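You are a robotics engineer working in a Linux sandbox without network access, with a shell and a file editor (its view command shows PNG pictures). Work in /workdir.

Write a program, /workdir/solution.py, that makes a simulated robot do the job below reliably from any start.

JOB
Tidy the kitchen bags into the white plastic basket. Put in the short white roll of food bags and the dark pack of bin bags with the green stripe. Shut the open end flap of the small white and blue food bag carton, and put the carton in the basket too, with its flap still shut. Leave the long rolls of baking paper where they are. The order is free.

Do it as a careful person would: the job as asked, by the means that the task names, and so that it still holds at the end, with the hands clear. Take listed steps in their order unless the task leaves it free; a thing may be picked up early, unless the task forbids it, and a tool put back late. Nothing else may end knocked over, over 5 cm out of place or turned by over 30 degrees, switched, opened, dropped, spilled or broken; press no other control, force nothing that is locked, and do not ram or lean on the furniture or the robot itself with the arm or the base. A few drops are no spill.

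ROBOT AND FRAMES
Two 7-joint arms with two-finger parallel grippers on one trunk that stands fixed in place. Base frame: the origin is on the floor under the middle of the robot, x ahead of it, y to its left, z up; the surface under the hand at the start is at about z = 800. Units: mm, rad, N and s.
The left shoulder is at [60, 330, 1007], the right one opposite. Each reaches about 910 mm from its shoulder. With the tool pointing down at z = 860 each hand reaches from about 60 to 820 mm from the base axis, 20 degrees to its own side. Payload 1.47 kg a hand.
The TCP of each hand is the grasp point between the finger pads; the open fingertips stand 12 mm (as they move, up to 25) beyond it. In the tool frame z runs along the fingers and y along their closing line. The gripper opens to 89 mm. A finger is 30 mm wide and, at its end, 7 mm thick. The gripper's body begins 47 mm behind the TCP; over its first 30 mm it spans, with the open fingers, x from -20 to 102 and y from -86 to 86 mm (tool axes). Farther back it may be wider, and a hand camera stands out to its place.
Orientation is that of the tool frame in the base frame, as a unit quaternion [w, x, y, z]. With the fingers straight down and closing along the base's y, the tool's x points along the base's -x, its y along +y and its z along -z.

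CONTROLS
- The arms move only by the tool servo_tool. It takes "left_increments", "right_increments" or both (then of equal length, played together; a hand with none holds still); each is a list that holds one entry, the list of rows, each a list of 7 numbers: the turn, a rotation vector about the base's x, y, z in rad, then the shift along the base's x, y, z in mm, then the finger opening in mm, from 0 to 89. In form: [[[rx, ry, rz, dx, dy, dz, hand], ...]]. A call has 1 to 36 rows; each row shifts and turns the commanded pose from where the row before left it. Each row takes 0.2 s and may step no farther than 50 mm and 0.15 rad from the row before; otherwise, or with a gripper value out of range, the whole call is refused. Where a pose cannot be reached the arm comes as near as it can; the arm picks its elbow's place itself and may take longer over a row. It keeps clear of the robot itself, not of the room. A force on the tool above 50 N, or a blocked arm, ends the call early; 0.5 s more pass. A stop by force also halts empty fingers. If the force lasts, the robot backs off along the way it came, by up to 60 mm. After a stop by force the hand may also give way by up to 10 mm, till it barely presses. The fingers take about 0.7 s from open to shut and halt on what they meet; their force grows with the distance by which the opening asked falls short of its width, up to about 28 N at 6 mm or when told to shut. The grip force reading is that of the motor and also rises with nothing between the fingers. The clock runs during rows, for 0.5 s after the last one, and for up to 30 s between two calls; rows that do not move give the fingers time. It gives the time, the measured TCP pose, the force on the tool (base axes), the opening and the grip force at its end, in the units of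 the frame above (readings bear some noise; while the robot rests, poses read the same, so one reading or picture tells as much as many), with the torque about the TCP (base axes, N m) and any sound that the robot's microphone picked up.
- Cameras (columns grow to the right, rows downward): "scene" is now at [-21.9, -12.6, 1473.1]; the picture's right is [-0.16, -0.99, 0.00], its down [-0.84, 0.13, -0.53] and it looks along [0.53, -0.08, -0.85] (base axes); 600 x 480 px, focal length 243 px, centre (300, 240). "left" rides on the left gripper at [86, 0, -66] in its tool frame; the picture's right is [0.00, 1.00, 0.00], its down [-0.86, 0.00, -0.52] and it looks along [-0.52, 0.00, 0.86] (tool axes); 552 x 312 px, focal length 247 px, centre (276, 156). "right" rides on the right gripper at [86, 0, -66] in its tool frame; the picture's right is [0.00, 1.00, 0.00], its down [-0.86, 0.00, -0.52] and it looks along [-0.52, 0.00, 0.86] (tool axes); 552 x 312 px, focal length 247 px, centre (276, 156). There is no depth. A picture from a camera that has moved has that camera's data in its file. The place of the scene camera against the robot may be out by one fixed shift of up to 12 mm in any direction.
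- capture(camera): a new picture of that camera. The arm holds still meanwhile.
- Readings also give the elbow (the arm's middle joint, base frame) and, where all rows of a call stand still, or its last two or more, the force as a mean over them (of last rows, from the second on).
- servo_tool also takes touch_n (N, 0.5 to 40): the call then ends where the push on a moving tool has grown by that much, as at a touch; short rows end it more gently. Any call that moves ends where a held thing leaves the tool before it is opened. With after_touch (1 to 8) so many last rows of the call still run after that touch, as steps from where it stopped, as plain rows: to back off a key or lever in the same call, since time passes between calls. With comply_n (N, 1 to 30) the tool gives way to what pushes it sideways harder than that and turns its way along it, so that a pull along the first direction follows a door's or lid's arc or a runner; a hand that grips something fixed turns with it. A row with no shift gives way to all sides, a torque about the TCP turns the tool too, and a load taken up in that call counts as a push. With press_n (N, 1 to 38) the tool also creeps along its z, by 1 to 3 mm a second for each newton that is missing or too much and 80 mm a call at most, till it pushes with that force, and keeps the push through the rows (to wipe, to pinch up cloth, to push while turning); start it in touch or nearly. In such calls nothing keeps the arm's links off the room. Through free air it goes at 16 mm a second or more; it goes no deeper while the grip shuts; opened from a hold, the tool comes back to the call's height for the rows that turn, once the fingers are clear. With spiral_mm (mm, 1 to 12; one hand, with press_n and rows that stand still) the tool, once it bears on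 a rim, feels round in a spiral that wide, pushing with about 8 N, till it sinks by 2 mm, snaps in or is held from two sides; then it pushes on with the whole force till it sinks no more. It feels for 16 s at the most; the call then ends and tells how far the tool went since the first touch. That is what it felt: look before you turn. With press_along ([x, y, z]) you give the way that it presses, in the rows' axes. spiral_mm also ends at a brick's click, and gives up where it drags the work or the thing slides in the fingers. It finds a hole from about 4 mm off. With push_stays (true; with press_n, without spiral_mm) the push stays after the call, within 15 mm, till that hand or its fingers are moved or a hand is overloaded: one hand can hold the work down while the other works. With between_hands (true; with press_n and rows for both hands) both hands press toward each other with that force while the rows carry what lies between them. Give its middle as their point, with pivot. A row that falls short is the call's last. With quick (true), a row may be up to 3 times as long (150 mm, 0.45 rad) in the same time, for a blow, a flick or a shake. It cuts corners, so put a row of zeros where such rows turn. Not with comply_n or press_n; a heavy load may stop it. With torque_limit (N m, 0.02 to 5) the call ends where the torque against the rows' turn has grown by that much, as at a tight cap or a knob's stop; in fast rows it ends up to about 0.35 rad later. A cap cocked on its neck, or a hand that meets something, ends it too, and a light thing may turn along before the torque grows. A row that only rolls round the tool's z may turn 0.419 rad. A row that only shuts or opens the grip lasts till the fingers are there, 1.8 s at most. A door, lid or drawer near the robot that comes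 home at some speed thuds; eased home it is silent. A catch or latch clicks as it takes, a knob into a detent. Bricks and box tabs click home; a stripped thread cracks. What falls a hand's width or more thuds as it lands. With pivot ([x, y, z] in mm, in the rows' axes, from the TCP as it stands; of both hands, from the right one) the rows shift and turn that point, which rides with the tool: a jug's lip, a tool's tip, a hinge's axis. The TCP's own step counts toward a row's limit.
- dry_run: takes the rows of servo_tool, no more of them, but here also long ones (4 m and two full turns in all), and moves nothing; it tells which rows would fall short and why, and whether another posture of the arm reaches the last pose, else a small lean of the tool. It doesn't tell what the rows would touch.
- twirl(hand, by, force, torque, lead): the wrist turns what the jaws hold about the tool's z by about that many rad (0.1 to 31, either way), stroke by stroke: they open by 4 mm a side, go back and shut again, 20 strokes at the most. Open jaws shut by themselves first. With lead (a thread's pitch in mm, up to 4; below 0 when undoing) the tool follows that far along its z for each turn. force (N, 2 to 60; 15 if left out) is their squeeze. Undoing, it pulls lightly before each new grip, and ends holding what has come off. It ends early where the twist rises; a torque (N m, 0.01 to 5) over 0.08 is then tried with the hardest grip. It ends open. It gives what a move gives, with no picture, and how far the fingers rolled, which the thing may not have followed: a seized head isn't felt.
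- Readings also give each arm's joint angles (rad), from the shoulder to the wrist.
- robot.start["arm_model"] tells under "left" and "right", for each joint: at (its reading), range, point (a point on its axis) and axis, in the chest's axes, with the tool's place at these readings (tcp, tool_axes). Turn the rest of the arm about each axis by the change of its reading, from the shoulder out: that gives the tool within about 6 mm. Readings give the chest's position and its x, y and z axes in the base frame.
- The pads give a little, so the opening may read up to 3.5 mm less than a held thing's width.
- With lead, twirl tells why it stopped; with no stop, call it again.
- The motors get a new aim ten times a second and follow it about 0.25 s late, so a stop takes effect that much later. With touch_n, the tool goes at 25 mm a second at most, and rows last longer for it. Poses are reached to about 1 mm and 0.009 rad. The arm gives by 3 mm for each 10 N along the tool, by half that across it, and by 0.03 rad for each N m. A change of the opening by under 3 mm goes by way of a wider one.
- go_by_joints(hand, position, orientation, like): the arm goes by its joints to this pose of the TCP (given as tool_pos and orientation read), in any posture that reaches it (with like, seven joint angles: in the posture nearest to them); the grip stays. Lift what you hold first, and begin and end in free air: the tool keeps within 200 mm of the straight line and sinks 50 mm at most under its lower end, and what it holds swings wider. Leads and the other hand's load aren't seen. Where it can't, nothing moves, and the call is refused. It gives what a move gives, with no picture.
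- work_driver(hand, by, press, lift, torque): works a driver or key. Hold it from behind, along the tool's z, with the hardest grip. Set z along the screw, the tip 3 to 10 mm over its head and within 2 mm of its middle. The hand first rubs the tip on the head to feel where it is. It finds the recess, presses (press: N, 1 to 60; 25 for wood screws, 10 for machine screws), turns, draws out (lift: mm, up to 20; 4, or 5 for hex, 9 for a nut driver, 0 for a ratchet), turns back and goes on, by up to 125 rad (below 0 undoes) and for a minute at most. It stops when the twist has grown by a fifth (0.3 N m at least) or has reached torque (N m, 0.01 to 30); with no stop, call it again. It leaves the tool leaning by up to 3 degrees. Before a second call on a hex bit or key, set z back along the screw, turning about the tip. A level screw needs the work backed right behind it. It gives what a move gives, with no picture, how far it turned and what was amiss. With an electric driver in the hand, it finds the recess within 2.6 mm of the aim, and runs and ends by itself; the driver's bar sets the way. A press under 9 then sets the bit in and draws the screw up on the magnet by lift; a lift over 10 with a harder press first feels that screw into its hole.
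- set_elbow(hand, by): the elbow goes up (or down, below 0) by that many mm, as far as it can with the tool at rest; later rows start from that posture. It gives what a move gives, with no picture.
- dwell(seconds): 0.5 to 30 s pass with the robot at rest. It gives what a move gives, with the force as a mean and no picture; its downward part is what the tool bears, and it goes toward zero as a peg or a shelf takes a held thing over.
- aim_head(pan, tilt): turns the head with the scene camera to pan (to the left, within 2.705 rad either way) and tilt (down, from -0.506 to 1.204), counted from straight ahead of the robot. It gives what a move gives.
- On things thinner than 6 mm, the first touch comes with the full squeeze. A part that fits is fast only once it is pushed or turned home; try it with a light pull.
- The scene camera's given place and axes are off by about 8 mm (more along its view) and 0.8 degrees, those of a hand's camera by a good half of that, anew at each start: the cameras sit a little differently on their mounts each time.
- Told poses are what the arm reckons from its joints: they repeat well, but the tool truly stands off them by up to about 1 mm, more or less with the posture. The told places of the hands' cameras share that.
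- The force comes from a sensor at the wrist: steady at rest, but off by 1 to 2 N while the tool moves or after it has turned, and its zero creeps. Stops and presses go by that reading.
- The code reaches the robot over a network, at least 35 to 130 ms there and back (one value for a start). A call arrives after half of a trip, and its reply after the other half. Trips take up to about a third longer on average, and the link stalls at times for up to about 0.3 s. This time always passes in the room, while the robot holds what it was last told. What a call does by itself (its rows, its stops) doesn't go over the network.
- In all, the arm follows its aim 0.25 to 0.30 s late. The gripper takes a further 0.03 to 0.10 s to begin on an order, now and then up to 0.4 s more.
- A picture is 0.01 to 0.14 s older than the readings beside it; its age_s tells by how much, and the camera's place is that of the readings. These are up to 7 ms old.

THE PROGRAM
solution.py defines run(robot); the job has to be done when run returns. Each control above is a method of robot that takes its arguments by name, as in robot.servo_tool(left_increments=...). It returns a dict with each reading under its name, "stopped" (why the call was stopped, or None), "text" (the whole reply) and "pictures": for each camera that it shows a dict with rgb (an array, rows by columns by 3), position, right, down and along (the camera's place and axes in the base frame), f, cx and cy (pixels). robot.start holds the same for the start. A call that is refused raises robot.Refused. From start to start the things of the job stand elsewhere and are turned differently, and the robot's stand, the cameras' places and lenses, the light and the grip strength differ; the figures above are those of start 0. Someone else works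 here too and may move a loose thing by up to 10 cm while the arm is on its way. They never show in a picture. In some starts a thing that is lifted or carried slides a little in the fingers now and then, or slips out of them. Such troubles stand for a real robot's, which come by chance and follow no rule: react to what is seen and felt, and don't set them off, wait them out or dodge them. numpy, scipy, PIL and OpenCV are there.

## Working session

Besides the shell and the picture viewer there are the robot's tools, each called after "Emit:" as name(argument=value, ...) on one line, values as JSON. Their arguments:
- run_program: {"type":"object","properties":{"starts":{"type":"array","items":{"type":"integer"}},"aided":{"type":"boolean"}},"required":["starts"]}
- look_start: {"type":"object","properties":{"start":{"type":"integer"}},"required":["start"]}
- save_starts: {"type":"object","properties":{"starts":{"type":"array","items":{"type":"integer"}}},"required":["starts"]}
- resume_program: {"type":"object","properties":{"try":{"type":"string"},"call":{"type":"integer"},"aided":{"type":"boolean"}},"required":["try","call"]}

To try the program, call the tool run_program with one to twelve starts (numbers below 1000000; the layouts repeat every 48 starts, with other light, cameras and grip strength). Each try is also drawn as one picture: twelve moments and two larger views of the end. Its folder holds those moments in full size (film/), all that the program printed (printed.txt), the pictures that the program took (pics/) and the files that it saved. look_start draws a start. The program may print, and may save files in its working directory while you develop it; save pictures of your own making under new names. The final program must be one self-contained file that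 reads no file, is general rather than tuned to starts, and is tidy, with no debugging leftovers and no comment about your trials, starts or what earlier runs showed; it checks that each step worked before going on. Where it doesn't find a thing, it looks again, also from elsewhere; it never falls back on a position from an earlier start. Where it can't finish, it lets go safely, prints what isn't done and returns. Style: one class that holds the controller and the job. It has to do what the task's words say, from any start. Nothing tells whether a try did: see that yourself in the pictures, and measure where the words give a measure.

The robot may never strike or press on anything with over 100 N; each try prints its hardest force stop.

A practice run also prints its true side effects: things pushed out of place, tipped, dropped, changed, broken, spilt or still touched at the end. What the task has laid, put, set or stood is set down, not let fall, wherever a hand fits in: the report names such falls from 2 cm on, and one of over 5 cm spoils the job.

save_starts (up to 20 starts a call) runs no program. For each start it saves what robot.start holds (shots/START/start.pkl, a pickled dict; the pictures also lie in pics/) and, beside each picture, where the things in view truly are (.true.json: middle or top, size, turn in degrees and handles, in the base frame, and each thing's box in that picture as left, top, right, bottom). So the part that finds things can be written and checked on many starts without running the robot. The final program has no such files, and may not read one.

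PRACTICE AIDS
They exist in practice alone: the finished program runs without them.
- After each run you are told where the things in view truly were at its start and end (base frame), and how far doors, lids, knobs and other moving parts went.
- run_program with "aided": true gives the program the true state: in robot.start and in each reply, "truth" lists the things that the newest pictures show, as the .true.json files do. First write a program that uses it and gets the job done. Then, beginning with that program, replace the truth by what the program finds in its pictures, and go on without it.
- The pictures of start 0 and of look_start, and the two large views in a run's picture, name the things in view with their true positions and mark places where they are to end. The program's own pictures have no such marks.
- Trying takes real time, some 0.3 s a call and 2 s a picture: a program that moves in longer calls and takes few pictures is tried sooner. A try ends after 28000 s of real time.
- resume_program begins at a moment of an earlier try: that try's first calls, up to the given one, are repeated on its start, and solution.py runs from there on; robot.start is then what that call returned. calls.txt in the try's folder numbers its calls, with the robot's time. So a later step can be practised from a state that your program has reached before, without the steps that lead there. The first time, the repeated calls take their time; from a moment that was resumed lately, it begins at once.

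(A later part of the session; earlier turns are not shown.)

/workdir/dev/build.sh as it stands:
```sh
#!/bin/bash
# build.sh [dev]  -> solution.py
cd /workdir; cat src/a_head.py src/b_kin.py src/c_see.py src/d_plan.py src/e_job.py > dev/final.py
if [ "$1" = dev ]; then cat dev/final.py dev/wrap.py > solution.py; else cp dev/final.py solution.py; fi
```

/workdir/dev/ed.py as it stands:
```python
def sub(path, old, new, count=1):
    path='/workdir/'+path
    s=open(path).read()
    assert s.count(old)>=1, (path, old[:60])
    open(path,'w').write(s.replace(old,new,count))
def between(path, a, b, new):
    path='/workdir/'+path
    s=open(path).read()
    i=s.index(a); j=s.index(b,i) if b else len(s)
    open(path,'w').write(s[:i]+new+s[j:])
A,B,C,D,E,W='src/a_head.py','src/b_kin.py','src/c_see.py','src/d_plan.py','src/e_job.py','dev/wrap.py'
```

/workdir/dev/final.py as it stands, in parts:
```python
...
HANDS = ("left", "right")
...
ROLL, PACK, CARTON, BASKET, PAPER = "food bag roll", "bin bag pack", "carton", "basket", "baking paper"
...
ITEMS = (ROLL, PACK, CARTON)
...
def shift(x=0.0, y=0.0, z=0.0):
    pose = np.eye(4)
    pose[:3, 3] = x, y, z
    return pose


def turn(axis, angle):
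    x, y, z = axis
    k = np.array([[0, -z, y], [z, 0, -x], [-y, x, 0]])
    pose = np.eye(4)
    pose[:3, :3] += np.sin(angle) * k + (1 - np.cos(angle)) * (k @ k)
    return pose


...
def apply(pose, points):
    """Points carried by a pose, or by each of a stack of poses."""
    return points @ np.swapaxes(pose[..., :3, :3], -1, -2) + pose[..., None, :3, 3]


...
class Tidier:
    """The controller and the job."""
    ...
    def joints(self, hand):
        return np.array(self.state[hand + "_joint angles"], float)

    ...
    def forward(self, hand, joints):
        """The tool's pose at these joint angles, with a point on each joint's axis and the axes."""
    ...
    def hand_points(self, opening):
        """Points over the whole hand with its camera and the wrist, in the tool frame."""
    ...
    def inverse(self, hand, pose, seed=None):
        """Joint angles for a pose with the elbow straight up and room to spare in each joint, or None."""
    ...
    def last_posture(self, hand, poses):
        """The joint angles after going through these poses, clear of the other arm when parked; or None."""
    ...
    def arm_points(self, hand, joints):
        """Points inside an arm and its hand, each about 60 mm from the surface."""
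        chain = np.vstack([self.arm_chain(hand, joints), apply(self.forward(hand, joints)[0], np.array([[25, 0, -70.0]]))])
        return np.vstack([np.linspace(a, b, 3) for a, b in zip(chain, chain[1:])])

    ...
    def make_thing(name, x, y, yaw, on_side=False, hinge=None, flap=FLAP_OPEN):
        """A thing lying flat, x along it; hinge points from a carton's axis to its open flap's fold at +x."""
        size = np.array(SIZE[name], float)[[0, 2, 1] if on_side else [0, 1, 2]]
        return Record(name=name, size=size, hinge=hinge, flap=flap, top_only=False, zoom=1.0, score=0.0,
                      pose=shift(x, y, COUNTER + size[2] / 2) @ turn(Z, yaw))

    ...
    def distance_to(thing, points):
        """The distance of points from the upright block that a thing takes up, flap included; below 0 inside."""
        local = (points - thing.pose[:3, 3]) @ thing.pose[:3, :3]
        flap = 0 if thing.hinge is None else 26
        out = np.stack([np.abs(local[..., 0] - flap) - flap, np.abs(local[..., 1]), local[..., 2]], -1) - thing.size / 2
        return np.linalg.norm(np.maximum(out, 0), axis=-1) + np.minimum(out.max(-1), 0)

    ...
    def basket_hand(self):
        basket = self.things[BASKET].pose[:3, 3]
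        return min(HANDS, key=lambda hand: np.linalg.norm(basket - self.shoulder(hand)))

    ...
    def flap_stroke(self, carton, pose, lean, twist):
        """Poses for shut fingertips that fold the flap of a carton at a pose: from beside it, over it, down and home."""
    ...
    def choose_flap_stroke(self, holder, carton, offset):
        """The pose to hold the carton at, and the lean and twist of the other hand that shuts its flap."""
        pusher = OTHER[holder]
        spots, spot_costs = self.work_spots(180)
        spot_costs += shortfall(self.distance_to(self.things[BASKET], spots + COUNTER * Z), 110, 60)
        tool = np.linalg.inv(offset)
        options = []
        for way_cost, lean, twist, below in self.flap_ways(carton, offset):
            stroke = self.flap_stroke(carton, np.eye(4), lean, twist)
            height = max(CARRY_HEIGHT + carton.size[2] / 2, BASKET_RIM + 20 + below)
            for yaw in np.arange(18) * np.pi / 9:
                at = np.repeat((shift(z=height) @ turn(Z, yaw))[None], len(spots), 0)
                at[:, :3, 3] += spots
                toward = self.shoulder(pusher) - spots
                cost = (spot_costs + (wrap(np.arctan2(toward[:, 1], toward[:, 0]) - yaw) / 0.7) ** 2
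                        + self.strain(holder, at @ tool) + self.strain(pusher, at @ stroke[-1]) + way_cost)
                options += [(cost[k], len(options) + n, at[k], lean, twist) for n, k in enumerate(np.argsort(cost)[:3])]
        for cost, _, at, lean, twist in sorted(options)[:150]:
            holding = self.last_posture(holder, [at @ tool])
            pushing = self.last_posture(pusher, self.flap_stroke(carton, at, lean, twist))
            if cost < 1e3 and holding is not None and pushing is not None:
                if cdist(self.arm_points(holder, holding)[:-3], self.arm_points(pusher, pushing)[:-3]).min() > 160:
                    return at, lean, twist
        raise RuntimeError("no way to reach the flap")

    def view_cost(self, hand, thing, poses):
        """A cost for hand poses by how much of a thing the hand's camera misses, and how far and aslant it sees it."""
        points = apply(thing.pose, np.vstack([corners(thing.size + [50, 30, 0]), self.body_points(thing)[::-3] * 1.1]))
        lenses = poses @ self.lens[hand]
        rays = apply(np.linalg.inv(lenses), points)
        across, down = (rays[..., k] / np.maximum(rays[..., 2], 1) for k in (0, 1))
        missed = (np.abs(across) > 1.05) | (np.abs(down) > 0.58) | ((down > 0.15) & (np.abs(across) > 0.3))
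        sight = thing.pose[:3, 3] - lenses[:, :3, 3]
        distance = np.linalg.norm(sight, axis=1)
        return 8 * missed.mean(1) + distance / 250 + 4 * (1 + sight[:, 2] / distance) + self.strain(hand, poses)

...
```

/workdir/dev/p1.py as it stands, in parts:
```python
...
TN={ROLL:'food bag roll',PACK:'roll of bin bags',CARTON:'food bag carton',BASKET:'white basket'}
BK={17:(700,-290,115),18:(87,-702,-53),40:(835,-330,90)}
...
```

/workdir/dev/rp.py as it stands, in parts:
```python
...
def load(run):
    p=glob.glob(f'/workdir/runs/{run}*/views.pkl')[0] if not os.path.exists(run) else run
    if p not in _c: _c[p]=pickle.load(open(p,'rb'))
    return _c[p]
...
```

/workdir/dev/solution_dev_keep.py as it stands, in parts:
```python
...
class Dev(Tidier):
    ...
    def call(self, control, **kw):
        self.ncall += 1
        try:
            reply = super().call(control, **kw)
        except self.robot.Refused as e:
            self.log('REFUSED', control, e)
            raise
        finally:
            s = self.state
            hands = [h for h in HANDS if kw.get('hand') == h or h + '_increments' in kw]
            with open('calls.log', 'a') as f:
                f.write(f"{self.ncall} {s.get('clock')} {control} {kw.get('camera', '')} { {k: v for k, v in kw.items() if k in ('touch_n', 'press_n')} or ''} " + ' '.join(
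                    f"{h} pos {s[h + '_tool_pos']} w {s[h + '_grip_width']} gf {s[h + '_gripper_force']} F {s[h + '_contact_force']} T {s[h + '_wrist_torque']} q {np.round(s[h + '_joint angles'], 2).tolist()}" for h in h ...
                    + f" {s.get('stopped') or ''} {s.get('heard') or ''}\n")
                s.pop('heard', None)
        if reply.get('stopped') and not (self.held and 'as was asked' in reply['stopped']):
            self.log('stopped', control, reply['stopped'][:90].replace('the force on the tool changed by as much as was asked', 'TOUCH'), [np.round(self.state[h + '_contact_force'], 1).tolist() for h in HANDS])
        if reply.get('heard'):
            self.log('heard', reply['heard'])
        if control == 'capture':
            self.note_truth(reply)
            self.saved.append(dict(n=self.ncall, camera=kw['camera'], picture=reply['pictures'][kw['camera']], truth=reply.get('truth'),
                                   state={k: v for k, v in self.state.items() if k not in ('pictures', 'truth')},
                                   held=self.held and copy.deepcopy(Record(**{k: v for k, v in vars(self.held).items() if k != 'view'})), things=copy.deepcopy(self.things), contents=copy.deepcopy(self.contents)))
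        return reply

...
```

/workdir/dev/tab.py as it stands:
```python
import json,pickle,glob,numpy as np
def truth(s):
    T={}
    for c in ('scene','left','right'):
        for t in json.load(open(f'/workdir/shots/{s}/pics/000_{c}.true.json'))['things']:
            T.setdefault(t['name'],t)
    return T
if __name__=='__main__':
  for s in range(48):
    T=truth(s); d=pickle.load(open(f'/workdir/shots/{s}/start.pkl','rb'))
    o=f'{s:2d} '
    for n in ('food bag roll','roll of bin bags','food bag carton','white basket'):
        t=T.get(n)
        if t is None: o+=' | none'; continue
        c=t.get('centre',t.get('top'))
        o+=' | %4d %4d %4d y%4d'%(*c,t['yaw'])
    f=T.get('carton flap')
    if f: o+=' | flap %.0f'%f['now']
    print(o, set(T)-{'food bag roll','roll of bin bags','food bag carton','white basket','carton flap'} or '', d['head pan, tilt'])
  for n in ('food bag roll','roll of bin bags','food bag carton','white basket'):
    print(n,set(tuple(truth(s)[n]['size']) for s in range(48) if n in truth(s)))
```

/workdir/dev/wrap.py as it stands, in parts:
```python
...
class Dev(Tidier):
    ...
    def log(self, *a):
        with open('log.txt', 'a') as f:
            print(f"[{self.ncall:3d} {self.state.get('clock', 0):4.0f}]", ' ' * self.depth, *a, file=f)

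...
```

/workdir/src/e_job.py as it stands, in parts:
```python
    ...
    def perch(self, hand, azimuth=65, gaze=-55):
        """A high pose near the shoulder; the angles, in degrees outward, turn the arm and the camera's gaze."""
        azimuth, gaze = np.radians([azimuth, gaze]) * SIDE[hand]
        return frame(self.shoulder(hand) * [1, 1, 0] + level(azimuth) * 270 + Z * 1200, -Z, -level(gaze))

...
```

Emit:
resume_program(try="037_start79", call=22)

```text
start 79: the program ran to its end; ended at 47 s after 1 calls; force stops 0; side effects: none; picture: runs/039_start79/film.png
truly, at the start (base frame, mm): food bag roll middle [450.0, 74.0, 820.0], turned 0.0 degrees; white basket top [743.0, -233.0, 804.0], turned 0.0 degrees; carton flap middle [812.0, 304.0, 857.0], turned to 99.2 degrees (shut 0.0, open 170.0); food bag carton middle [764.0, 193.0, 826.0], turned 67.0 degrees; roll of bin bags middle [378.0, 341.0, 826.0], turned 112.0 degrees; unwrapped baking paper roll middle [665.0, 459.0, 825.0], turned 0.0 degrees
truly, at the end (base frame, mm): food bag roll middle [732.0, -274.0, 825.0], turned -177.0 degrees; white basket top [743.0, -232.0, 804.0], turned 0.0 degrees; carton flap middle [812.0, 304.0, 857.0], turned to 99.2 degrees (shut 0.0, open 170.0); food bag carton middle [764.0, 193.0, 826.0], turned 67.0 degrees; roll of bin bags middle [378.0, 341.0, 826.0], turned 112.0 degrees; white basket middle [743.0, -232.0, 857.0], turned 0.0 degrees; dark tea box middle [628.0, -568.0, 905.0], turned -86.0 degrees
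truly, parts that move: carton flap turns from 0 (shut) to 170 (open) degrees: 99.2 at the start, 99.2 to 99.2 on the way, 99.2 at the end; top drawer slides from 0 (shut) to 595 (open) mm: 0 at the start, 0 to 0 on the way, 0 at the end; second drawer slides from 0 (shut) to 595 (open) mm: 0 at the start, 0 to 0 on the way, 0 at the end; end cupboard door turns from 0 (shut) to 108 (open) degrees: 0 at the start, 0 to 0 on the way, 0 at the end
```

```bash
cd /workdir; cat > solution.py <<'E'
def run(robot):
    s = robot.start
    print(s['clock'], s['right_grip_width'], s['right_gripper_force'])
    for k in range(14):
        r = robot.dwell(seconds=0.5)
        print(r['clock'], r['right_grip_width'], r['right_gripper_force'], r['right_contact_force'], r.get('heard'), r['stopped'])
E
grep -n "" runs/031_start48/calls.txt | sed -n '255,264p' | cut -c1-100
```

```text
255:255 435.6 s servo_tool
256:256 438.0 s servo_tool
257:257 438.0 s capture
258:258 439.9 s servo_tool
259:259 441.9 s go_by_joints
260:260 443.3 s servo_tool
261:261 443.4 s capture
262:262 446.6 s go_by_joints
263:263 448.1 s dwell
264:264 449.5 s servo_tool
```

Emit:
resume_program(try="031_start48", call=260)

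```text
start 48: the program ran to its end; ended at 458 s after 14 calls; force stops 0; side effects: carton is still touched; picture: runs/040_start48/film.png
truly, at the start (base frame, mm): food bag roll middle [429.0, 203.0, 820.0], turned -101.0 degrees; white basket top [599.0, -350.0, 804.0], turned 157.0 degrees; carton flap middle [692.0, 265.0, 857.0], turned to 99.2 degrees (shut 0.0, open 170.0); food bag carton middle [806.0, 226.0, 826.0], turned 161.0 degrees; roll of bin bags middle [240.0, 117.0, 826.0], turned 69.0 degrees; white basket middle [599.0, -350.0, 857.0], turned 157.0 degrees
truly, at the end (base frame, mm): food bag roll middle [509.0, -309.0, 825.0], turned -114.0 degrees; white basket top [599.0, -350.0, 804.0], turned 157.0 degrees; carton flap middle [577.0, 93.0, 1064.0], turned to 0.0 degrees (shut 0.0, open 170.0); food bag carton middle [485.0, 93.0, 1067.0], turned 0.0 degrees; roll of bin bags middle [610.0, -410.0, 830.0], turned 157.0 degrees; rear dust tab middle [576.0, 114.0, 1068.0], turned to 1.1 degrees (shut 0.0, open 150.0); unwrapped baking paper roll middle [665.0, 396.0, 825.0], turned 0.0 degrees
truly, parts that move: carton flap turns from 0 (shut) to 170 (open) degrees: 99.2 at the start, 0 to 99.2 on the way, 0 at the end; rear dust tab turns from 0 (shut) to 150 (open) degrees: 0 at the start, 0 to 1.1 on the way, 1.1 at the end; front dust tab turns from 0 (shut) to 150 (open) degrees: 0 at the start, 0 to 0 on the way, 0 at the end; kitchen scale tare button slides from 0 (shut) to 2 (open) mm: -0 at the start, -0 to -0 on the way, -0 at the end; second drawer slides from 0 (shut) to 595 (open) mm: 0 at the start, 0 to 0 on the way, 0 at the end; third drawer slides from 0 (shut) to 595 (open) mm: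 0 at the start, 0 to 0 on the way, 0 at the end; end cupboard door turns from 0 (shut) to 108 (open) degrees: 0 at the start, 0 to 0 on the way, 0 at the end
443.3 62.8 9.0
444.4 62.8 8.6 [0.0, 0.2, -0.2] None None
445.4 62.8 8.9 [0.0, 0.2, -0.2] None None
446.5 62.8 8.4 [0.0, 0.4, -0.2] None None
447.6 62.8 8.7 [0.1, 0.2, -0.2] None None
448.6 62.8 7.9 [-0.2, 0.3, -0.2] None None
449.7 62.8 8.9 [-0.1, 0.2, -0.3] None None
450.8 62.8 8.9 [-0.3, 0.3, -0.1] None None
451.8 62.8 8.7 [-0.1, 0.1, -0.3] None None
452.9 62.8 8.9 [-0.3, 0.2, -0.1] None None
454.0 62.8 8.0 [-0.1, 0.3, -0.3] None None
455.0 62.8 9.6 [-0.1, 0.3, 0.1] None None
456.1 62.8 8.5 [-0.1, 0.2, -0.1] None None
457.2 62.8 8.8 [-0.1, 0.3, -0.1] None None
458.2 62.8 8.5 [0.0, 0.3, -0.1] None None
```

```bash
cd /workdir; cat > solution.py <<'E'
def run(robot):
    s = robot.start
    print({k: v for k, v in s.items() if k in ('clock','stopped','heard','left_tool_pos','left_orientation','left_elbow','right_tool_pos','right_orientation','right_grip_width','right_gripper_force','text')})
    robot.capture(camera='scene')
E
```

```text
(no output)
```

Emit:
resume_program(try="031_start48", call=262)

```text
start 48: the program ran to its end; ended at 447 s after 1 calls; force stops 0; side effects: carton was dropped, not set down; food bag carton was let fall 24 cm into its place; picture: runs/041_start48/film.png
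truly, at the start (base frame, mm): food bag roll middle [429.0, 203.0, 820.0], turned -101.0 degrees; white basket top [599.0, -350.0, 804.0], turned 157.0 degrees; carton flap middle [692.0, 265.0, 857.0], turned to 99.2 degrees (shut 0.0, open 170.0); food bag carton middle [806.0, 226.0, 826.0], turned 161.0 degrees; roll of bin bags middle [240.0, 117.0, 826.0], turned 69.0 degrees; white basket middle [599.0, -350.0, 857.0], turned 157.0 degrees
truly, at the end (base frame, mm): food bag roll middle [509.0, -309.0, 825.0], turned -114.0 degrees; white basket top [599.0, -350.0, 804.0], turned 157.0 degrees; carton flap middle [586.0, 97.0, 831.0], turned to 0.0 degrees (shut 0.0, open 170.0); food bag carton middle [493.0, 98.0, 830.0], turned 0.0 degrees; roll of bin bags middle [610.0, -410.0, 830.0], turned 157.0 degrees; unwrapped baking paper roll middle [665.0, 396.0, 825.0], turned 0.0 degrees; kitchen scale tare button middle [677.0, 501.0, 819.0], slid to -0.0 (shut 0.0, open 2.0)
truly, parts that move: carton flap turns from 0 (shut) to 170 (open) degrees: 99.2 at the start, 0 to 99.2 on the way, 0 at the end; kitchen scale tare button slides from 0 (shut) to 2 (open) mm: -0 at the start, -0 to -0 on the way, -0 at the end
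{'stopped': 'stopped (right hand): the held thing left the tool; the commanded pose is now the measured one', 'text': 'clock: 446.6\nleft_tool_pos: [371.7, 289.8, 990.3]\nleft_orientation: [-0.395, 0.647, 0.346, 0.553]\nleft_contact_force: [4.3, -3.9, 2.0]\nleft_wrist_torque: [-0.17, 0.11, 0.66]\nleft_grip_width: 0.0\nleft_gripper_force: 18.0\nleft_joint angles: [0.976, -0.089, -0.024, 2.597, -1.121, 1.789, 2.45]\nleft_elbow: [76.0, 309.1, 1303.0]\nright_tool_pos: [480.1, 92.9, 1077.5]\nright_orientation: [0.003, 1.0, 0.005, -0.002]\nright_contact_force: [-2.2, 0.0, -1.9]\nright_wrist_torque: [-0.01, -0.23, 0.02]\nright_grip_width: 75.2\nright_gripper_force: 0.2\nright_joint angles: [0.771, 0.48, 0.028, 1.079, -0.016, 1.59, 0.787]\nright_elbow: [189.0, -201.9, 1243.1]\nthe left wrist leant on something, up to 17 N\nchest position: [-0.9, -1.3, 1007.1]\nchest axes: [[1.0, -0.0001, 0.0006], [0.0001, 1.0, 0.0013], [-0.0006, -0.0013, 1.0]]\nhead pan, tilt: [-0.115, 0.986]\nstopped (right hand): the held thing left the tool; the commanded pose is now the measured one', 'clock': 446.6, 'left_tool_pos': [371.7, 289.8, 990.3], 'left_orientation': [-0.395, 0.647, 0.346, 0.553], 'left_elbow': [76.0, 309.1, 1303.0], 'right_tool_pos': [480.1, 92.9, 1077.5], 'right_orientation': [0.003, 1.0, 0.005, -0.002], 'right_grip_width': 75.2, 'right_gripper_force': 0.2}
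```

```bash
cd /workdir/dev; python3 - <<'E'
from ed import *
between(D, "        for cost, _, at, lean, twist in sorted(options)[:150]:", "    def view_cost", '''        for cost, _, at, lean, twist in sorted(options)[:300]:
            stroke = self.flap_stroke(carton, at, lean, twist)
            holding, pushing = self.last_posture(holder, [at @ tool]), self.last_posture(pusher, stroke)
            if cost < 1e3 and holding is not None and pushing is not None:
                apart = cdist(self.arm_points(holder, holding)[:-3], self.arm_points(pusher, pushing)[:-3]).min()
                if apart > 160 and self.room_on_way(pusher, stroke[0], Record(**{**vars(carton), "pose": at})) > 15:
                    return at, lean, twist
        raise RuntimeError("no way to reach the flap")

    def room_on_way(self, hand, pose, thing):
        """The least distance from a thing of an arm that goes to a pose by its joints."""
        way = np.linspace(self.joints(hand), self.inverse(hand, pose), 15)
        arm = np.array([self.arm_points(hand, joints) for joints in way])
        fingers = np.array([apply(self.forward(hand, joints)[0], self.hand_points(0)) for joints in way])
        return min(self.distance_to(thing, arm).min() - 60, self.distance_to(thing, fingers).min())

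''')
sub(W, '''        if reply.get('heard'):
''', '''        for line in reply.get('text', '').splitlines():
            if line.strip() and line.split(':')[0] not in reply and not line.startswith('stopped') and control != 'capture':
                self.log('NOTE', control, line[:150])
        if reply.get('heard'):
''')
E
./build.sh dev; cat > p2.py <<'E'
from p1 import *
def go2(s):
    d=pickle.load(open(f'/workdir/shots/{s}/start.pkl','rb')); T=truth(s); t=Tidier(types.SimpleNamespace(start=d))
    for h in HANDS: t.state[h+'_joint angles']=t.inverse(h,t.perch(h))
    for n,k in TN.items():
        if k in T: c=T[k].get('centre',T[k].get('top')); a=(c[0],c[1],T[k]['yaw'])
        else: a=BK[s]
        t.things[n]=t.make_thing(n,a[0],a[1],np.radians(a[2])); t.first_poses[n]=t.things[n].pose
    for n in ITEMS: t.things.pop(n)
    o=f'{s:2d}'; orig=t.room_on_way
    for side,hinge in ((False,Z),(False,-Z),(True,Y),(True,-Y)):
      o+=' |'
      for flip,pitch in ((0,0),(0,30),(np.pi,10)):
        th=t.make_thing(CARTON,0,0,0,side,hinge); off=np.linalg.inv(shift(z=10)@turn(Z,flip)@turn(Y,np.pi+np.radians(pitch))); R=[]; t0=time.time()
        t.room_on_way=lambda *a: R.append(orig(*a)) or R[-1]
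        try:
            at,le,tw=t.choose_flap_stroke(t.basket_hand(),th,off); o+=' z%d:%d/%d'%(at[2,3],R[-1],len(R))
        except RuntimeError: o+=' NO/%d'%len(R)
    print(o,flush=True)
for s in eval(sys.argv[1]): go2(s)
E
sed -i 's/^if __name__==.__main__.:/if __name__=="__main__" and "p1" in sys.argv[0]:/' p1.py; timeout 550 python3 p2.py '[0,1,2,4,12,17,18,23,31,33,40,46]'
```

```text
 0 | z976:64/1 NO/0 z976:63/1 | z1067:42/2 z1067:42/8 z1067:42/1 | z987:40/1 z987:40/1 z987:40/1 | z987:66/1 z987:66/1 z987:66/1
 1 | z976:66/1 NO/0 z976:63/1 | z1067:42/1 z1067:34/2 z1067:42/1 | z987:45/2 z987:19/1 z987:45/1 | z987:66/1 z987:66/1 z987:66/1
 2 | z976:66/1 NO/0 z976:63/1 | z1163:36/1 z1163:36/1 z1163:36/1 | z987:16/1 z987:16/1 z987:16/1 | z987:66/1 z987:66/1 z987:66/1
 4 | z976:64/1 NO/0 z976:63/1 | z1163:36/1 z1163:36/5 z1163:36/1 | z987:36/1 z987:36/1 z987:36/1 | z987:66/1 z987:66/1 z987:66/1
12 | z976:66/1 NO/0 z976:63/1 | z1067:42/1 z1067:21/5 z1067:42/1 | z987:45/2 z987:45/2 z987:43/1 | z987:66/1 z987:66/1 z987:66/1
17 | z976:63/1 NO/0 z976:63/1 | z1067:42/2 z1067:42/8 z1163:36/1 | z987:37/1 z987:37/1 z987:37/1 | z987:66/1 z987:66/1 z987:66/1
18 | z976:66/1 NO/0 z976:63/1 | z1067:42/1 z1067:42/1 z1067:42/1 | z987:55/1 z987:55/1 z987:55/1 | z987:66/1 z987:66/1 z987:66/1
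23 | z976:62/1 NO/0 z976:63/1 | z1163:36/2 z1067:42/8 z1163:36/1 | z987:36/1 z987:36/1 z987:36/1 | z987:66/1 z987:66/1 z987:66/1
31 | z976:66/1 NO/0 z976:63/1 | z1067:42/1 z1067:27/2 z1067:42/1 | z987:45/2 z987:23/1 z987:45/1 | z987:66/1 z987:66/1 z987:66/1
33 | z976:65/1 NO/0 z976:63/1 | z1067:42/1 z1067:42/1 z1067:42/1 | z987:43/1 z987:43/1 z987:43/1 | z987:66/1 z987:66/1 z987:66/1
40 | z976:66/1 NO/0 z976:63/1 | z1067:42/1 z1067:42/1 z1067:42/1 | z987:47/1 z987:48/1 z987:44/1 | z987:66/1 z987:66/1 z987:66/1
46 | z976:66/1 NO/0 z976:63/1 | z1067:42/1 z1067:36/1 z1067:42/1 | z987:45/2 z987:27/1 z987:45/1 | z987:66/1 z987:66/1 z987:66/1
```

```bash
cd /workdir; cat > solution.py <<'E'
def run(robot):
    print(robot.start['text'][-200:])
    robot.dwell(seconds=1)
E
for r in 031_start48:141 037_start80:158 037_start77:116; do awk -v n=${r#*:} '$1>=n-3 && $1<=n' runs/${r%:*}/calls.log | grep -v capture | sed 's/ q \[[^]]*\]//' | cut -c1-110; done
```

```text
138 237.2 servo_tool   right pos [495.2, 54.7, 835.7] w 62.8 gf 9.2 F [-0.1, -0.3, 0.5] T [-0.02, 0.0, 0.0]  
141 240.8 dwell     thud
141 240.8 servo_tool   right pos [495.1, 54.7, 985.4] w 60.4 gf 0.1 F [0.1, -0.2, -0.3] T [0.02, 0.02, 0.01]  
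155 263.4 servo_tool   right pos [559.1, 23.7, 835.6] w 63.2 gf 8.4 F [-0.1, -0.1, 0.0] T [0.01, -0.01, 0.0]  
158 267.8 dwell     thud
158 267.8 servo_tool   right pos [559.5, 23.1, 985.6] w 60.4 gf 0.1 F [0.1, 0.1, 0.0] T [-0.01, 0.02, -0.01]  
113 199.6 servo_tool   right pos [526.5, 49.7, 836.1] w 63.1 gf 8.0 F [-0.1, -0.4, 0.5] T [0.09, 0.0, -0.01]  
116 203.8 dwell     
116 203.8 servo_tool   right pos [526.4, 50.3, 986.4] w 60.3 gf 0.1 F [-0.1, -0.3, -0.1] T [0.05, -0.01, 0.0] 
```

Emit:
resume_program(try="031_start48", call=140)

```text
start 48: the program ran to its end; ended at 241 s after 1 calls; force stops 0; side effects: none; picture: runs/042_start48/film.png
truly, at the start (base frame, mm): food bag roll middle [429.0, 203.0, 820.0], turned -101.0 degrees; white basket top [599.0, -350.0, 804.0], turned 157.0 degrees; carton flap middle [692.0, 265.0, 857.0], turned to 99.2 degrees (shut 0.0, open 170.0); food bag carton middle [806.0, 226.0, 826.0], turned 161.0 degrees; roll of bin bags middle [240.0, 117.0, 826.0], turned 69.0 degrees; white basket middle [599.0, -350.0, 857.0], turned 157.0 degrees
truly, at the end (base frame, mm): food bag roll middle [509.0, -309.0, 825.0], turned -114.0 degrees; white basket top [599.0, -350.0, 804.0], turned 157.0 degrees; carton flap middle [404.0, 90.0, 826.0], turned to 20.6 degrees (shut 0.0, open 170.0); food bag carton middle [502.0, 57.0, 826.0], turned 161.0 degrees; roll of bin bags middle [610.0, -410.0, 830.0], turned 157.0 degrees; rear dust tab middle [408.0, 67.0, 827.0], turned to 1.0 degrees (shut 0.0, open 150.0); unwrapped baking paper roll middle [665.0, 396.0, 825.0], turned 0.0 degrees; white basket middle [599.0, -350.0, 857.0], turned 157.0 degrees
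truly, parts that move: carton flap turns from 0 (shut) to 170 (open) degrees: 99.2 at the start, 20.6 to 99.2 on the way, 20.6 at the end; rear dust tab turns from 0 (shut) to 150 (open) degrees: 0 at the start, 0 to 1 on the way, 1 at the end; front dust tab turns from 0 (shut) to 150 (open) degrees: 0 at the start, 0 to 0 on the way, 0 at the end; kitchen scale tare button slides from 0 (shut) to 2 (open) mm: -0 at the start, -0 to -0 on the way, -0 at the end; second drawer slides from 0 (shut) to 595 (open) mm: 0 at the start, 0 to 0 on the way, 0 at the end; third drawer slides from 0 (shut) to 595 (open) mm: 0 at the start, 0 to 0 on the way, 0 at the end; end cupboard door turns from 0 (shut) to 108 (open) degrees: 0 at the start, 0 to 0 on the way, 0 at the end
ints allow a turn about the tool's z of: [2.094, -4.189]
chest position: [0.0, -0.1, 1007.0]
chest axes: [[1.0, 0.0, 0.0], [0.0, 1.0, 0.0], [0.0, 0.0, 1.0]]
head pan, tilt: [-0.115, 0.986]
heard: thud
```

Emit:
resume_program(try="037_start80", call=157)

```text
start 80: the program ran to its end; ended at 268 s after 1 calls; force stops 0; side effects: none; picture: runs/043_start80/film.png
truly, at the start (base frame, mm): food bag roll middle [374.0, 97.0, 820.0], turned -165.0 degrees; white basket top [646.0, -359.0, 804.0], turned 145.0 degrees; carton flap middle [547.0, -96.0, 857.0], turned to 99.2 degrees (shut 0.0, open 170.0); food bag carton middle [556.0, 25.0, 826.0], turned -94.0 degrees; roll of bin bags middle [287.0, 305.0, 826.0], turned 7.0 degrees; front dust tab middle [528.0, -64.0, 827.0], turned to 0.0 degrees (shut 0.0, open 150.0); white basket middle [646.0, -359.0, 857.0], turned 145.0 degrees
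truly, at the end (base frame, mm): food bag roll middle [571.0, -309.0, 825.0], turned 55.0 degrees; white basket top [646.0, -359.0, 804.0], turned 145.0 degrees; carton flap middle [553.0, -90.0, 836.0], turned to 53.9 degrees (shut 0.0, open 170.0); food bag carton middle [561.0, 25.0, 826.0], turned -94.0 degrees; roll of bin bags middle [659.0, -426.0, 829.0], turned 146.0 degrees; unwrapped baking paper roll middle [665.0, 299.0, 825.0], turned 0.0 degrees; white basket middle [646.0, -359.0, 857.0], turned 145.0 degrees; kitchen scale tare button middle [677.0, 404.0, 819.0], slid to -0.0 (shut 0.0, open 2.0)
truly, parts that move: carton flap turns from 0 (shut) to 170 (open) degrees: 99.2 at the start, 53.9 to 99.2 on the way, 53.9 at the end; front dust tab turns from 0 (shut) to 150 (open) degrees: 0 at the start, 0 to 0 on the way, 0 at the end; second drawer slides from 0 (shut) to 595 (open) mm: 0 at the start, 0 to 0 on the way, 0 at the end; kitchen scale tare button slides from 0 (shut) to 2 (open) mm: -0 at the start, -0 to -0 on the way, -0 at the end; end cupboard door turns from 0 (shut) to 108 (open) degrees: 0 at the start, 0 to 0 on the way, 0 at the end
 [[1.0, 0.0, 0.0], [0.0, 1.0, 0.0], [0.0, 0.0, 1.0]]
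head pan, tilt: [-0.056, 0.932]
heard: thud
stopped in row 6 (right hand): the held thing left the tool; the commanded pose is now the measured one
```

```bash
cd /workdir; python3 - <<'E'
import sys; sys.path.insert(0,'dev')
from ed import *
sub(W, "and not line.startswith('stopped') and control != 'capture'", "and not line.startswith('stopped') and 'allow a turn' not in line and control != 'capture'")
E
dev/build.sh dev; python3 -c "import ast;ast.parse(open('/workdir/solution.py').read())"
```

```text
(no output)
```

Emit:
run_program(starts=[82,83,84,85,86,87,88,89,90,91,92,93], aided=true)

```text
start 82: the program ran to its end; ended at 167 s after 88 calls; force stops 0; side effects: none; picture: runs/044_start82/film.png
truly, at the start (base frame, mm): food bag roll middle [503.0, 48.0, 820.0], turned -132.0 degrees; white basket top [531.0, -391.0, 804.0], turned -116.0 degrees; carton flap middle [843.0, 219.0, 857.0], turned to 99.2 degrees (shut 0.0, open 170.0); food bag carton middle [758.0, 133.0, 826.0], turned 45.0 degrees; roll of bin bags middle [322.0, 126.0, 826.0], turned 52.0 degrees
truly, at the end (base frame, mm): food bag roll middle [491.0, -476.0, 824.0], turned -25.0 degrees; white basket top [531.0, -391.0, 804.0], turned -116.0 degrees; carton flap middle [630.0, -308.0, 828.0], turned to 0.0 degrees (shut 0.0, open 170.0); food bag carton middle [586.0, -390.0, 830.0], turned 62.0 degrees; roll of bin bags middle [507.0, -331.0, 830.0], turned 65.0 degrees
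truly, parts that move: carton flap turns from 0 (shut) to 170 (open) degrees: 99.2 at the start, -0 to 99.2 on the way, 0 at the end; top drawer slides from 0 (shut) to 595 (open) mm: 0 at the start, 0 to 0 on the way, 0 at the end; kitchen scale tare button slides from 0 (shut) to 2 (open) mm: -0 at the start, -0 to -0 on the way, -0 at the end; second drawer slides from 0 (shut) to 595 (open) mm: 0 at the start, 0 to 0 on the way, 0 at the end; third drawer slides from 0 (shut) to 595 (open) mm: 0 at the start, 0 to 0 on the way, 0 at the end; end cupboard door turns from 0 (shut) to 108 (open) degrees: 0 at the start, 0 to 0 on the way, 0 at the end

start 83: the program ran to its end; ended at 166 s after 82 calls; force stops 0; side effects: none; picture: runs/044_start83/film.png
truly, at the start (base frame, mm): food bag roll middle [283.0, 84.0, 820.0], turned -17.0 degrees; white basket top [615.0, -312.0, 804.0], turned -171.0 degrees; carton flap middle [711.0, -114.0, 857.0], turned to 99.2 degrees (shut 0.0, open 170.0); food bag carton middle [709.0, 7.0, 826.0], turned -89.0 degrees; roll of bin bags middle [335.0, 240.0, 826.0], turned -10.0 degrees; white basket middle [615.0, -312.0, 857.0], turned -171.0 degrees
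truly, at the end (base frame, mm): food bag roll middle [711.0, -294.0, 825.0], turned 99.0 degrees; white basket top [615.0, -312.0, 804.0], turned -171.0 degrees; carton flap middle [476.0, -286.0, 828.0], turned to 0.0 degrees (shut 0.0, open 170.0); food bag carton middle [568.0, -274.0, 830.0], turned -173.0 degrees; roll of bin bags middle [579.0, -364.0, 830.0], turned 8.0 degrees
truly, parts that move: carton flap turns from 0 (shut) to 170 (open) degrees: 99.2 at the start, -0 to 99.2 on the way, 0 at the end; front dust tab turns from 0 (shut) to 150 (open) degrees: 0 at the start, 0 to 0 on the way, 0 at the end; second drawer slides from 0 (shut) to 595 (open) mm: 0 at the start, 0 to 0 on the way, 0 at the end

start 84: the program ran to its end; ended at 192 s after 95 calls; force stops 0; side effects: none; picture: runs/044_start84/film.png
truly, at the start (base frame, mm): food bag roll middle [612.0, 84.0, 820.0], turned -40.0 degrees; white basket top [504.0, -337.0, 804.0], turned -20.0 degrees; carton flap middle [864.0, 296.0, 857.0], turned to 99.5 degrees (shut 0.0, open 170.0); food bag carton middle [837.0, 178.0, 826.0], turned 77.0 degrees; roll of bin bags middle [359.0, 212.0, 826.0], turned 87.0 degrees; white basket middle [504.0, -337.0, 857.0], turned -20.0 degrees; unwrapped baking paper roll middle [665.0, 319.0, 825.0], turned 0.0 degrees
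truly, at the end (base frame, mm): food bag roll middle [605.0, -373.0, 824.0], turned -110.0 degrees; white basket top [504.0, -337.0, 804.0], turned -20.0 degrees; carton flap middle [568.0, -314.0, 828.0], turned to 0.0 degrees (shut 0.0, open 170.0); food bag carton middle [481.0, -281.0, 830.0], turned -21.0 degrees; roll of bin bags middle [453.0, -371.0, 830.0], turned -21.0 degrees
truly, parts that move: carton flap turns from 0 (shut) to 170 (open) degrees: 99.5 at the start, -0 to 99.9 on the way, 0 at the end; top drawer slides from 0 (shut) to 595 (open) mm: 0 at the start, 0 to 0 on the way, 0 at the end; kitchen scale tare button slides from 0 (shut) to 2 (open) mm: -0 at the start, -0 to -0 on the way, -0 at the end; second drawer slides from 0 (shut) to 595 (open) mm: 0 at the start, 0 to 0 on the way, 0 at the end; end cupboard door turns from 0 (shut) to 108 (open) degrees: 0 at the start, 0 to 0 on the way, 0 at the end

start 85: the program ran to its end; ended at 211 s after 102 calls; force stops 0; side effects: none; picture: runs/044_start85/film.png
truly, at the start (base frame, mm): food bag roll middle [564.0, 161.0, 820.0], turned -177.0 degrees; white basket top [513.0, -333.0, 804.0], turned 27.0 degrees; carton flap middle [640.0, 105.0, 857.0], turned to 99.2 degrees (shut 0.0, open 170.0); food bag carton middle [735.0, 31.0, 826.0], turned 142.0 degrees; roll of bin bags middle [233.0, 166.0, 826.0], turned 100.0 degrees; white basket middle [513.0, -333.0, 857.0], turned 27.0 degrees
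truly, at the end (base frame, mm): food bag roll middle [437.0, -377.0, 825.0], turned -64.0 degrees; white basket top [513.0, -333.0, 804.0], turned 27.0 degrees; carton flap middle [492.0, -400.0, 828.0], turned to 0.0 degrees (shut 0.0, open 170.0); food bag carton middle [574.0, -357.0, 830.0], turned -152.0 degrees; roll of bin bags middle [542.0, -265.0, 830.0], turned 27.0 degrees
truly, parts that move: carton flap turns from 0 (shut) to 170 (open) degrees: 99.2 at the start, -0 to 99.2 on the way, 0 at the end; front dust tab turns from 0 (shut) to 150 (open) degrees: 0 at the start, 0 to 0 on the way, 0 at the end; top drawer slides from 0 (shut) to 595 (open) mm: 0 at the start, 0 to 0 on the way, 0 at the end; second drawer slides from 0 (shut) to 595 (open) mm: 0 at the start, 0 to 0 on the way, 0 at the end; third drawer slides from 0 (shut) to 595 (open) mm: 0 at the start, 0 to 0 on the way, 0 at the end; end cupboard door turns from 0 (shut) to 108 (open) degrees: 0 at the start, 0 to 0 on the way, 0 at the end; kitchen scale tare button slides from 0 (shut) to 2 (open) mm: -0 at the start, -0 to -0 on the way, -0 at the end

start 86: the program ran to its end; ended at 185 s after 99 calls; force stops 0; side effects: none; picture: runs/044_start86/film.png
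truly, at the start (base frame, mm): food bag roll middle [437.0, 70.0, 820.0], turned -56.0 degrees; white basket top [652.0, -349.0, 804.0], turned -167.0 degrees; carton flap middle [592.0, 92.0, 857.0], turned to 99.2 degrees (shut 0.0, open 170.0); food bag carton middle [709.0, 60.0, 826.0], turned 165.0 degrees; roll of bin bags middle [276.0, 362.0, 826.0], turned 146.0 degrees; rear dust tab middle [616.0, 64.0, 827.0], turned to 0.0 degrees (shut 0.0, open 150.0); unwrapped baking paper roll middle [665.0, 282.0, 825.0], turned 0.0 degrees
truly, at the end (base frame, mm): food bag roll middle [563.0, -375.0, 825.0], turned 103.0 degrees; white basket top [652.0, -349.0, 804.0], turned -167.0 degrees; carton flap middle [614.0, -407.0, 828.0], turned to 0.0 degrees (shut 0.0, open 170.0); food bag carton middle [704.0, -384.0, 830.0], turned -166.0 degrees; roll of bin bags middle [690.0, -292.0, 830.0], turned 15.0 degrees
truly, parts that move: carton flap turns from 0 (shut) to 170 (open) degrees: 99.2 at the start, -0 to 99.2 on the way, 0 at the end; rear dust tab turns from 0 (shut) to 150 (open) degrees: 0 at the start, 0 to 0 on the way, 0 at the end; front dust tab turns from 0 (shut) to 150 (open) degrees: 0 at the start, 0 to 0 on the way, 0 at the end; kitchen scale tare button slides from 0 (shut) to 2 (open) mm: -0 at the start, -0 to -0 on the way, -0 at the end; second drawer slides from 0 (shut) to 595 (open) mm: 0 at the start, 0 to 0 on the way, 0 at the end; top drawer slides from 0 (shut) to 595 (open) mm: 0 at the start, 0 to 0 on the way, 0 at the end
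Setback 18 the food bag roll slipped from the fingers

start 87: the program ran to its end; ended at 170 s after 86 calls; force stops 0; side effects: none; picture: runs/044_start87/film.png
truly, at the start (base frame, mm): food bag roll middle [486.0, -85.0, 820.0], turned -12.0 degrees; white basket top [606.0, -388.0, 804.0], turned 90.0 degrees; carton flap middle [569.0, -10.0, 857.0], turned to 99.2 degrees (shut 0.0, open 170.0); food bag carton middle [688.0, -33.0, 826.0], turned 169.0 degrees; roll of bin bags middle [329.0, 322.0, 826.0], turned -5.0 degrees; rear dust tab middle [594.0, -36.0, 827.0], turned to 0.0 degrees (shut 0.0, open 150.0); white basket middle [606.0, -388.0, 857.0], turned 90.0 degrees
truly, at the end (base frame, mm): food bag roll middle [597.0, -492.0, 824.0], turned 0.0 degrees; carton flap middle [553.0, -441.0, 828.0], turned to 0.0 degrees (shut 0.0, open 170.0); food bag carton middle [554.0, -348.0, 830.0], turned -91.0 degrees; roll of bin bags middle [648.0, -350.0, 830.0], turned 90.0 degrees
truly, parts that move: carton flap turns from 0 (shut) to 170 (open) degrees: 99.2 at the start, -0 to 99.2 on the way, 0 at the end; rear dust tab turns from 0 (shut) to 150 (open) degrees: 0 at the start, 0 to 0 on the way, 0 at the end; front dust tab turns from 0 (shut) to 150 (open) degrees: 0 at the start, 0 to 0 on the way, 0 at the end; second drawer slides from 0 (shut) to 595 (open) mm: 0 at the start, 0 to 0 on the way, 0 at the end; kitchen scale tare button slides from 0 (shut) to 2 (open) mm: -0 at the start, -0 to -0 on the way, -0 at the end

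start 88: the program ran to its end; ended at 194 s after 102 calls; force stops 0; side effects: none; picture: runs/044_start88/film.png
truly, at the start (base frame, mm): food bag roll middle [450.0, -23.0, 820.0], turned -24.0 degrees; carton flap middle [689.0, 73.0, 857.0], turned to 99.2 degrees (shut 0.0, open 170.0); food bag carton middle [787.0, 144.0, 826.0], turned -144.0 degrees; roll of bin bags middle [403.0, 177.0, 826.0], turned 85.0 degrees
truly, at the end (base frame, mm): food bag roll middle [840.0, -354.0, 825.0], turned 0.0 degrees; carton flap middle [750.0, -192.0, 828.0], turned to 0.0 degrees (shut 0.0, open 170.0); food bag carton middle [843.0, -193.0, 830.0], turned 179.0 degrees; roll of bin bags middle [842.0, -282.0, 830.0], turned -1.0 degrees
truly, parts that move: carton flap turns from 0 (shut) to 170 (open) degrees: 99.2 at the start, -0 to 99.2 on the way, 0 at the end; front dust tab turns from 0 (shut) to 150 (open) degrees: 0 at the start, 0 to 0 on the way, 0 at the end; second drawer slides from 0 (shut) to 595 (open) mm: 0 at the start, 0 to 0 on the way, 0 at the end; rear dust tab turns from 0 (shut) to 150 (open) degrees: 0 at the start, 0 to 0 on the way, 0 at the end; kitchen scale tare button slides from 0 (shut) to 2 (open) mm: -0 at the start, -0 to -0 on the way, -0 at the end

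start 89: the program ran to its end; ended at 239 s after 118 calls; force stops 0; side effects: none; picture: runs/044_start89/film.png
truly, at the start (base frame, mm): food bag roll middle [475.0, -281.0, 820.0], turned 173.0 degrees; carton flap middle [709.0, -357.0, 857.0], turned to 99.2 degrees (shut 0.0, open 170.0); food bag carton middle [756.0, -469.0, 826.0], turned 113.0 degrees; roll of bin bags middle [340.0, -149.0, 826.0], turned 25.0 degrees; white basket middle [120.0, -585.0, 857.0], turned 45.0 degrees
truly, at the end (base frame, mm): food bag roll middle [191.0, -512.0, 824.0], turned -45.0 degrees; white basket top [120.0, -585.0, 804.0], turned 45.0 degrees; carton flap middle [-4.0, -647.0, 828.0], turned to 0.0 degrees (shut 0.0, open 170.0); food bag carton middle [62.0, -582.0, 830.0], turned -136.0 degrees; roll of bin bags middle [126.0, -645.0, 830.0], turned 45.0 degrees; white basket middle [120.0, -585.0, 857.0], turned 45.0 degrees; rear dust tab middle [12.0, -661.0, 831.0], turned to 0.0 degrees (shut 0.0, open 150.0)
truly, parts that move: carton flap turns from 0 (shut) to 170 (open) degrees: 99.2 at the start, -0 to 99.2 on the way, 0 at the end; top drawer slides from 0 (shut) to 595 (open) mm: 0 at the start, 0 to 0 on the way, 0 at the end; second drawer slides from 0 (shut) to 595 (open) mm: 0 at the start, 0 to 0 on the way, 0 at the end; third drawer slides from 0 (shut) to 595 (open) mm: 0 at the start, 0 to 0 on the way, 0 at the end; end cupboard door turns from 0 (shut) to 108 (open) degrees: 0 at the start, 0 to 0 on the way, 0 at the end; rear dust tab turns from 0 (shut) to 150 (open) degrees: 0 at the start, 0 to 0 on the way, 0 at the end; kitchen scale tare button slides from 0 (shut) to 2 (open) mm: -0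 at the start, -0 to -0 on the way, -0 at the end

start 90: the program ran to its end; ended at 167 s after 92 calls; force stops 0; side effects: none; picture: runs/044_start90/film.png
truly, at the start (base frame, mm): food bag roll middle [398.0, 20.0, 820.0], turned -98.0 degrees; white basket top [540.0, -264.0, 804.0], turned -10.0 degrees; carton flap middle [728.0, 36.0, 857.0], turned to 99.2 degrees (shut 0.0, open 170.0); food bag carton middle [609.0, 59.0, 826.0], turned -11.0 degrees; roll of bin bags middle [381.0, 303.0, 826.0], turned -63.0 degrees; white basket middle [540.0, -264.0, 857.0], turned -10.0 degrees
truly, at the end (base frame, mm): food bag roll middle [636.0, -289.0, 825.0], turned -100.0 degrees; white basket top [540.0, -264.0, 804.0], turned -10.0 degrees; carton flap middle [402.0, -282.0, 828.0], turned to 0.0 degrees (shut 0.0, open 170.0); food bag carton middle [494.0, -298.0, 830.0], turned 170.0 degrees; roll of bin bags middle [508.0, -208.0, 830.0], turned 170.0 degrees
truly, parts that move: carton flap turns from 0 (shut) to 170 (open) degrees: 99.2 at the start, -0 to 99.2 on the way, 0 at the end; second drawer slides from 0 (shut) to 595 (open) mm: 0 at the start, 0 to 0 on the way, 0 at the end; kitchen scale tare button slides from 0 (shut) to 2 (open) mm: -0 at the start, -0 to -0 on the way, -0 at the end; end cupboard door turns from 0 (shut) to 108 (open) degrees: 0 at the start, 0 to 0 on the way, 0 at the end

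start 91: the program ran to its end; ended at 246 s after 133 calls; force stops 0; side effects: none; picture: runs/044_start91/film.png
truly, at the start (base frame, mm): food bag roll middle [636.0, 79.0, 820.0], turned 79.0 degrees; white basket top [525.0, -335.0, 804.0], turned 95.0 degrees; carton flap middle [772.0, 401.0, 857.0], turned to 99.5 degrees (shut 0.0, open 170.0); food bag carton middle [811.0, 287.0, 826.0], turned 109.0 degrees; roll of bin bags middle [304.0, 404.0, 826.0], turned -22.0 degrees; white basket middle [525.0, -335.0, 857.0], turned 95.0 degrees
truly, at the end (base frame, mm): food bag roll middle [535.0, -425.0, 825.0], turned 5.0 degrees; carton flap middle [538.0, -199.0, 828.0], turned to 0.0 degrees (shut 0.0, open 170.0); food bag carton middle [547.0, -292.0, 830.0], turned 96.0 degrees; roll of bin bags middle [472.0, -300.0, 829.0], turned -84.0 degrees
truly, parts that move: carton flap turns from 0 (shut) to 170 (open) degrees: 99.5 at the start, -0 to 99.5 on the way, 0 at the end; top drawer slides from 0 (shut) to 595 (open) mm: 0 at the start, 0 to 0 on the way, 0 at the end; second drawer slides from 0 (shut) to 595 (open) mm: 0 at the start, 0 to 0 on the way, 0 at the end; kitchen scale tare button slides from 0 (shut) to 2 (open) mm: -0 at the start, -0 to -0 on the way, -0 at the end; end cupboard door turns from 0 (shut) to 108 (open) degrees: 0 at the start, 0 to 0 on the way, 0 at the end; rear dust tab turns from 0 (shut) to 150 (open) degrees: 0 at the start, 0 to 0 on the way, 0 at the end
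Setback 18 the food bag roll slipped from the fingers

start 92: the program ran to its end; ended at 265 s after 143 calls; force stops 0; side effects: none; picture: runs/044_start92/film.png
truly, at the start (base frame, mm): food bag roll middle [407.0, 73.0, 820.0], turned -31.0 degrees; white basket top [714.0, -308.0, 804.0], turned 93.0 degrees; carton flap middle [805.0, 98.0, 857.0], turned to 99.2 degrees (shut 0.0, open 170.0); food bag carton middle [857.0, 207.0, 826.0], turned -115.0 degrees; roll of bin bags middle [320.0, 218.0, 826.0], turned 4.0 degrees
truly, at the end (base frame, mm): food bag roll middle [725.0, -401.0, 824.0], turned 3.0 degrees; carton flap middle [670.0, -352.0, 828.0], turned to 0.0 degrees (shut 0.0, open 170.0); food bag carton middle [668.0, -259.0, 830.0], turned -88.0 degrees; roll of bin bags middle [772.0, -267.0, 829.0], turned 92.0 degrees
truly, parts that move: carton flap turns from 0 (shut) to 170 (open) degrees: 99.2 at the start, -0 to 99.2 on the way, 0 at the end; top drawer slides from 0 (shut) to 595 (open) mm: 0 at the start, 0 to 0 on the way, 0 at the end; second drawer slides from 0 (shut) to 595 (open) mm: 0 at the start, 0 to 0 on the way, 0 at the end; kitchen scale tare button slides from 0 (shut) to 2 (open) mm: -0 at the start, -0 to -0 on the way, -0 at the end
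Setback 79 the carton slipped from the fingers
Setback 101 the carton slipped from the fingers

start 93: the program ran to its end; ended at 220 s after 124 calls; force stops 0; side effects: none; picture: runs/044_start93/film.png
truly, at the start (base frame, mm): food bag roll middle [500.0, -191.0, 820.0], turned 0.0 degrees; white basket top [726.0, -442.0, 804.0], turned -172.0 degrees; carton flap middle [536.0, 28.0, 857.0], turned to 99.2 degrees (shut 0.0, open 170.0); food bag carton middle [650.0, -11.0, 826.0], turned 161.0 degrees; roll of bin bags middle [438.0, -4.0, 826.0], turned 68.0 degrees; rear dust tab middle [557.0, -1.0, 827.0], turned to 0.0 degrees (shut 0.0, open 150.0)
truly, at the end (base frame, mm): food bag roll middle [812.0, -443.0, 824.0], turned 97.0 degrees; white basket top [726.0, -442.0, 804.0], turned -172.0 degrees; carton flap middle [751.0, -396.0, 828.0], turned to 0.0 degrees (shut 0.0, open 170.0); food bag carton middle [659.0, -407.0, 830.0], turned 7.0 degrees; roll of bin bags middle [695.0, -499.0, 830.0], turned -172.0 degrees
truly, parts that move: carton flap turns from 0 (shut) to 170 (open) degrees: 99.2 at the start, -0 to 99.2 on the way, 0 at the end; rear dust tab turns from 0 (shut) to 150 (open) degrees: 0 at the start, 0 to 0 on the way, 0 at the end; front dust tab turns from 0 (shut) to 150 (open) degrees: 0 at the start, 0 to 0 on the way, 0 at the end; second drawer slides from 0 (shut) to 595 (open) mm: 0 at the start, 0 to 0 on the way, 0 at the end; top drawer slides from 0 (shut) to 595 (open) mm: 0 at the start, 0 to 0 on the way, 0 at the end; kitchen scale tare button slides from 0 (shut) to 2 (open) mm: -0 at the start, -0 to -0 on the way, -0 at the end
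Setback 25 the food bag roll slipped from the fingers
Setback 62 the bin bag pack slipped from the fingers
```

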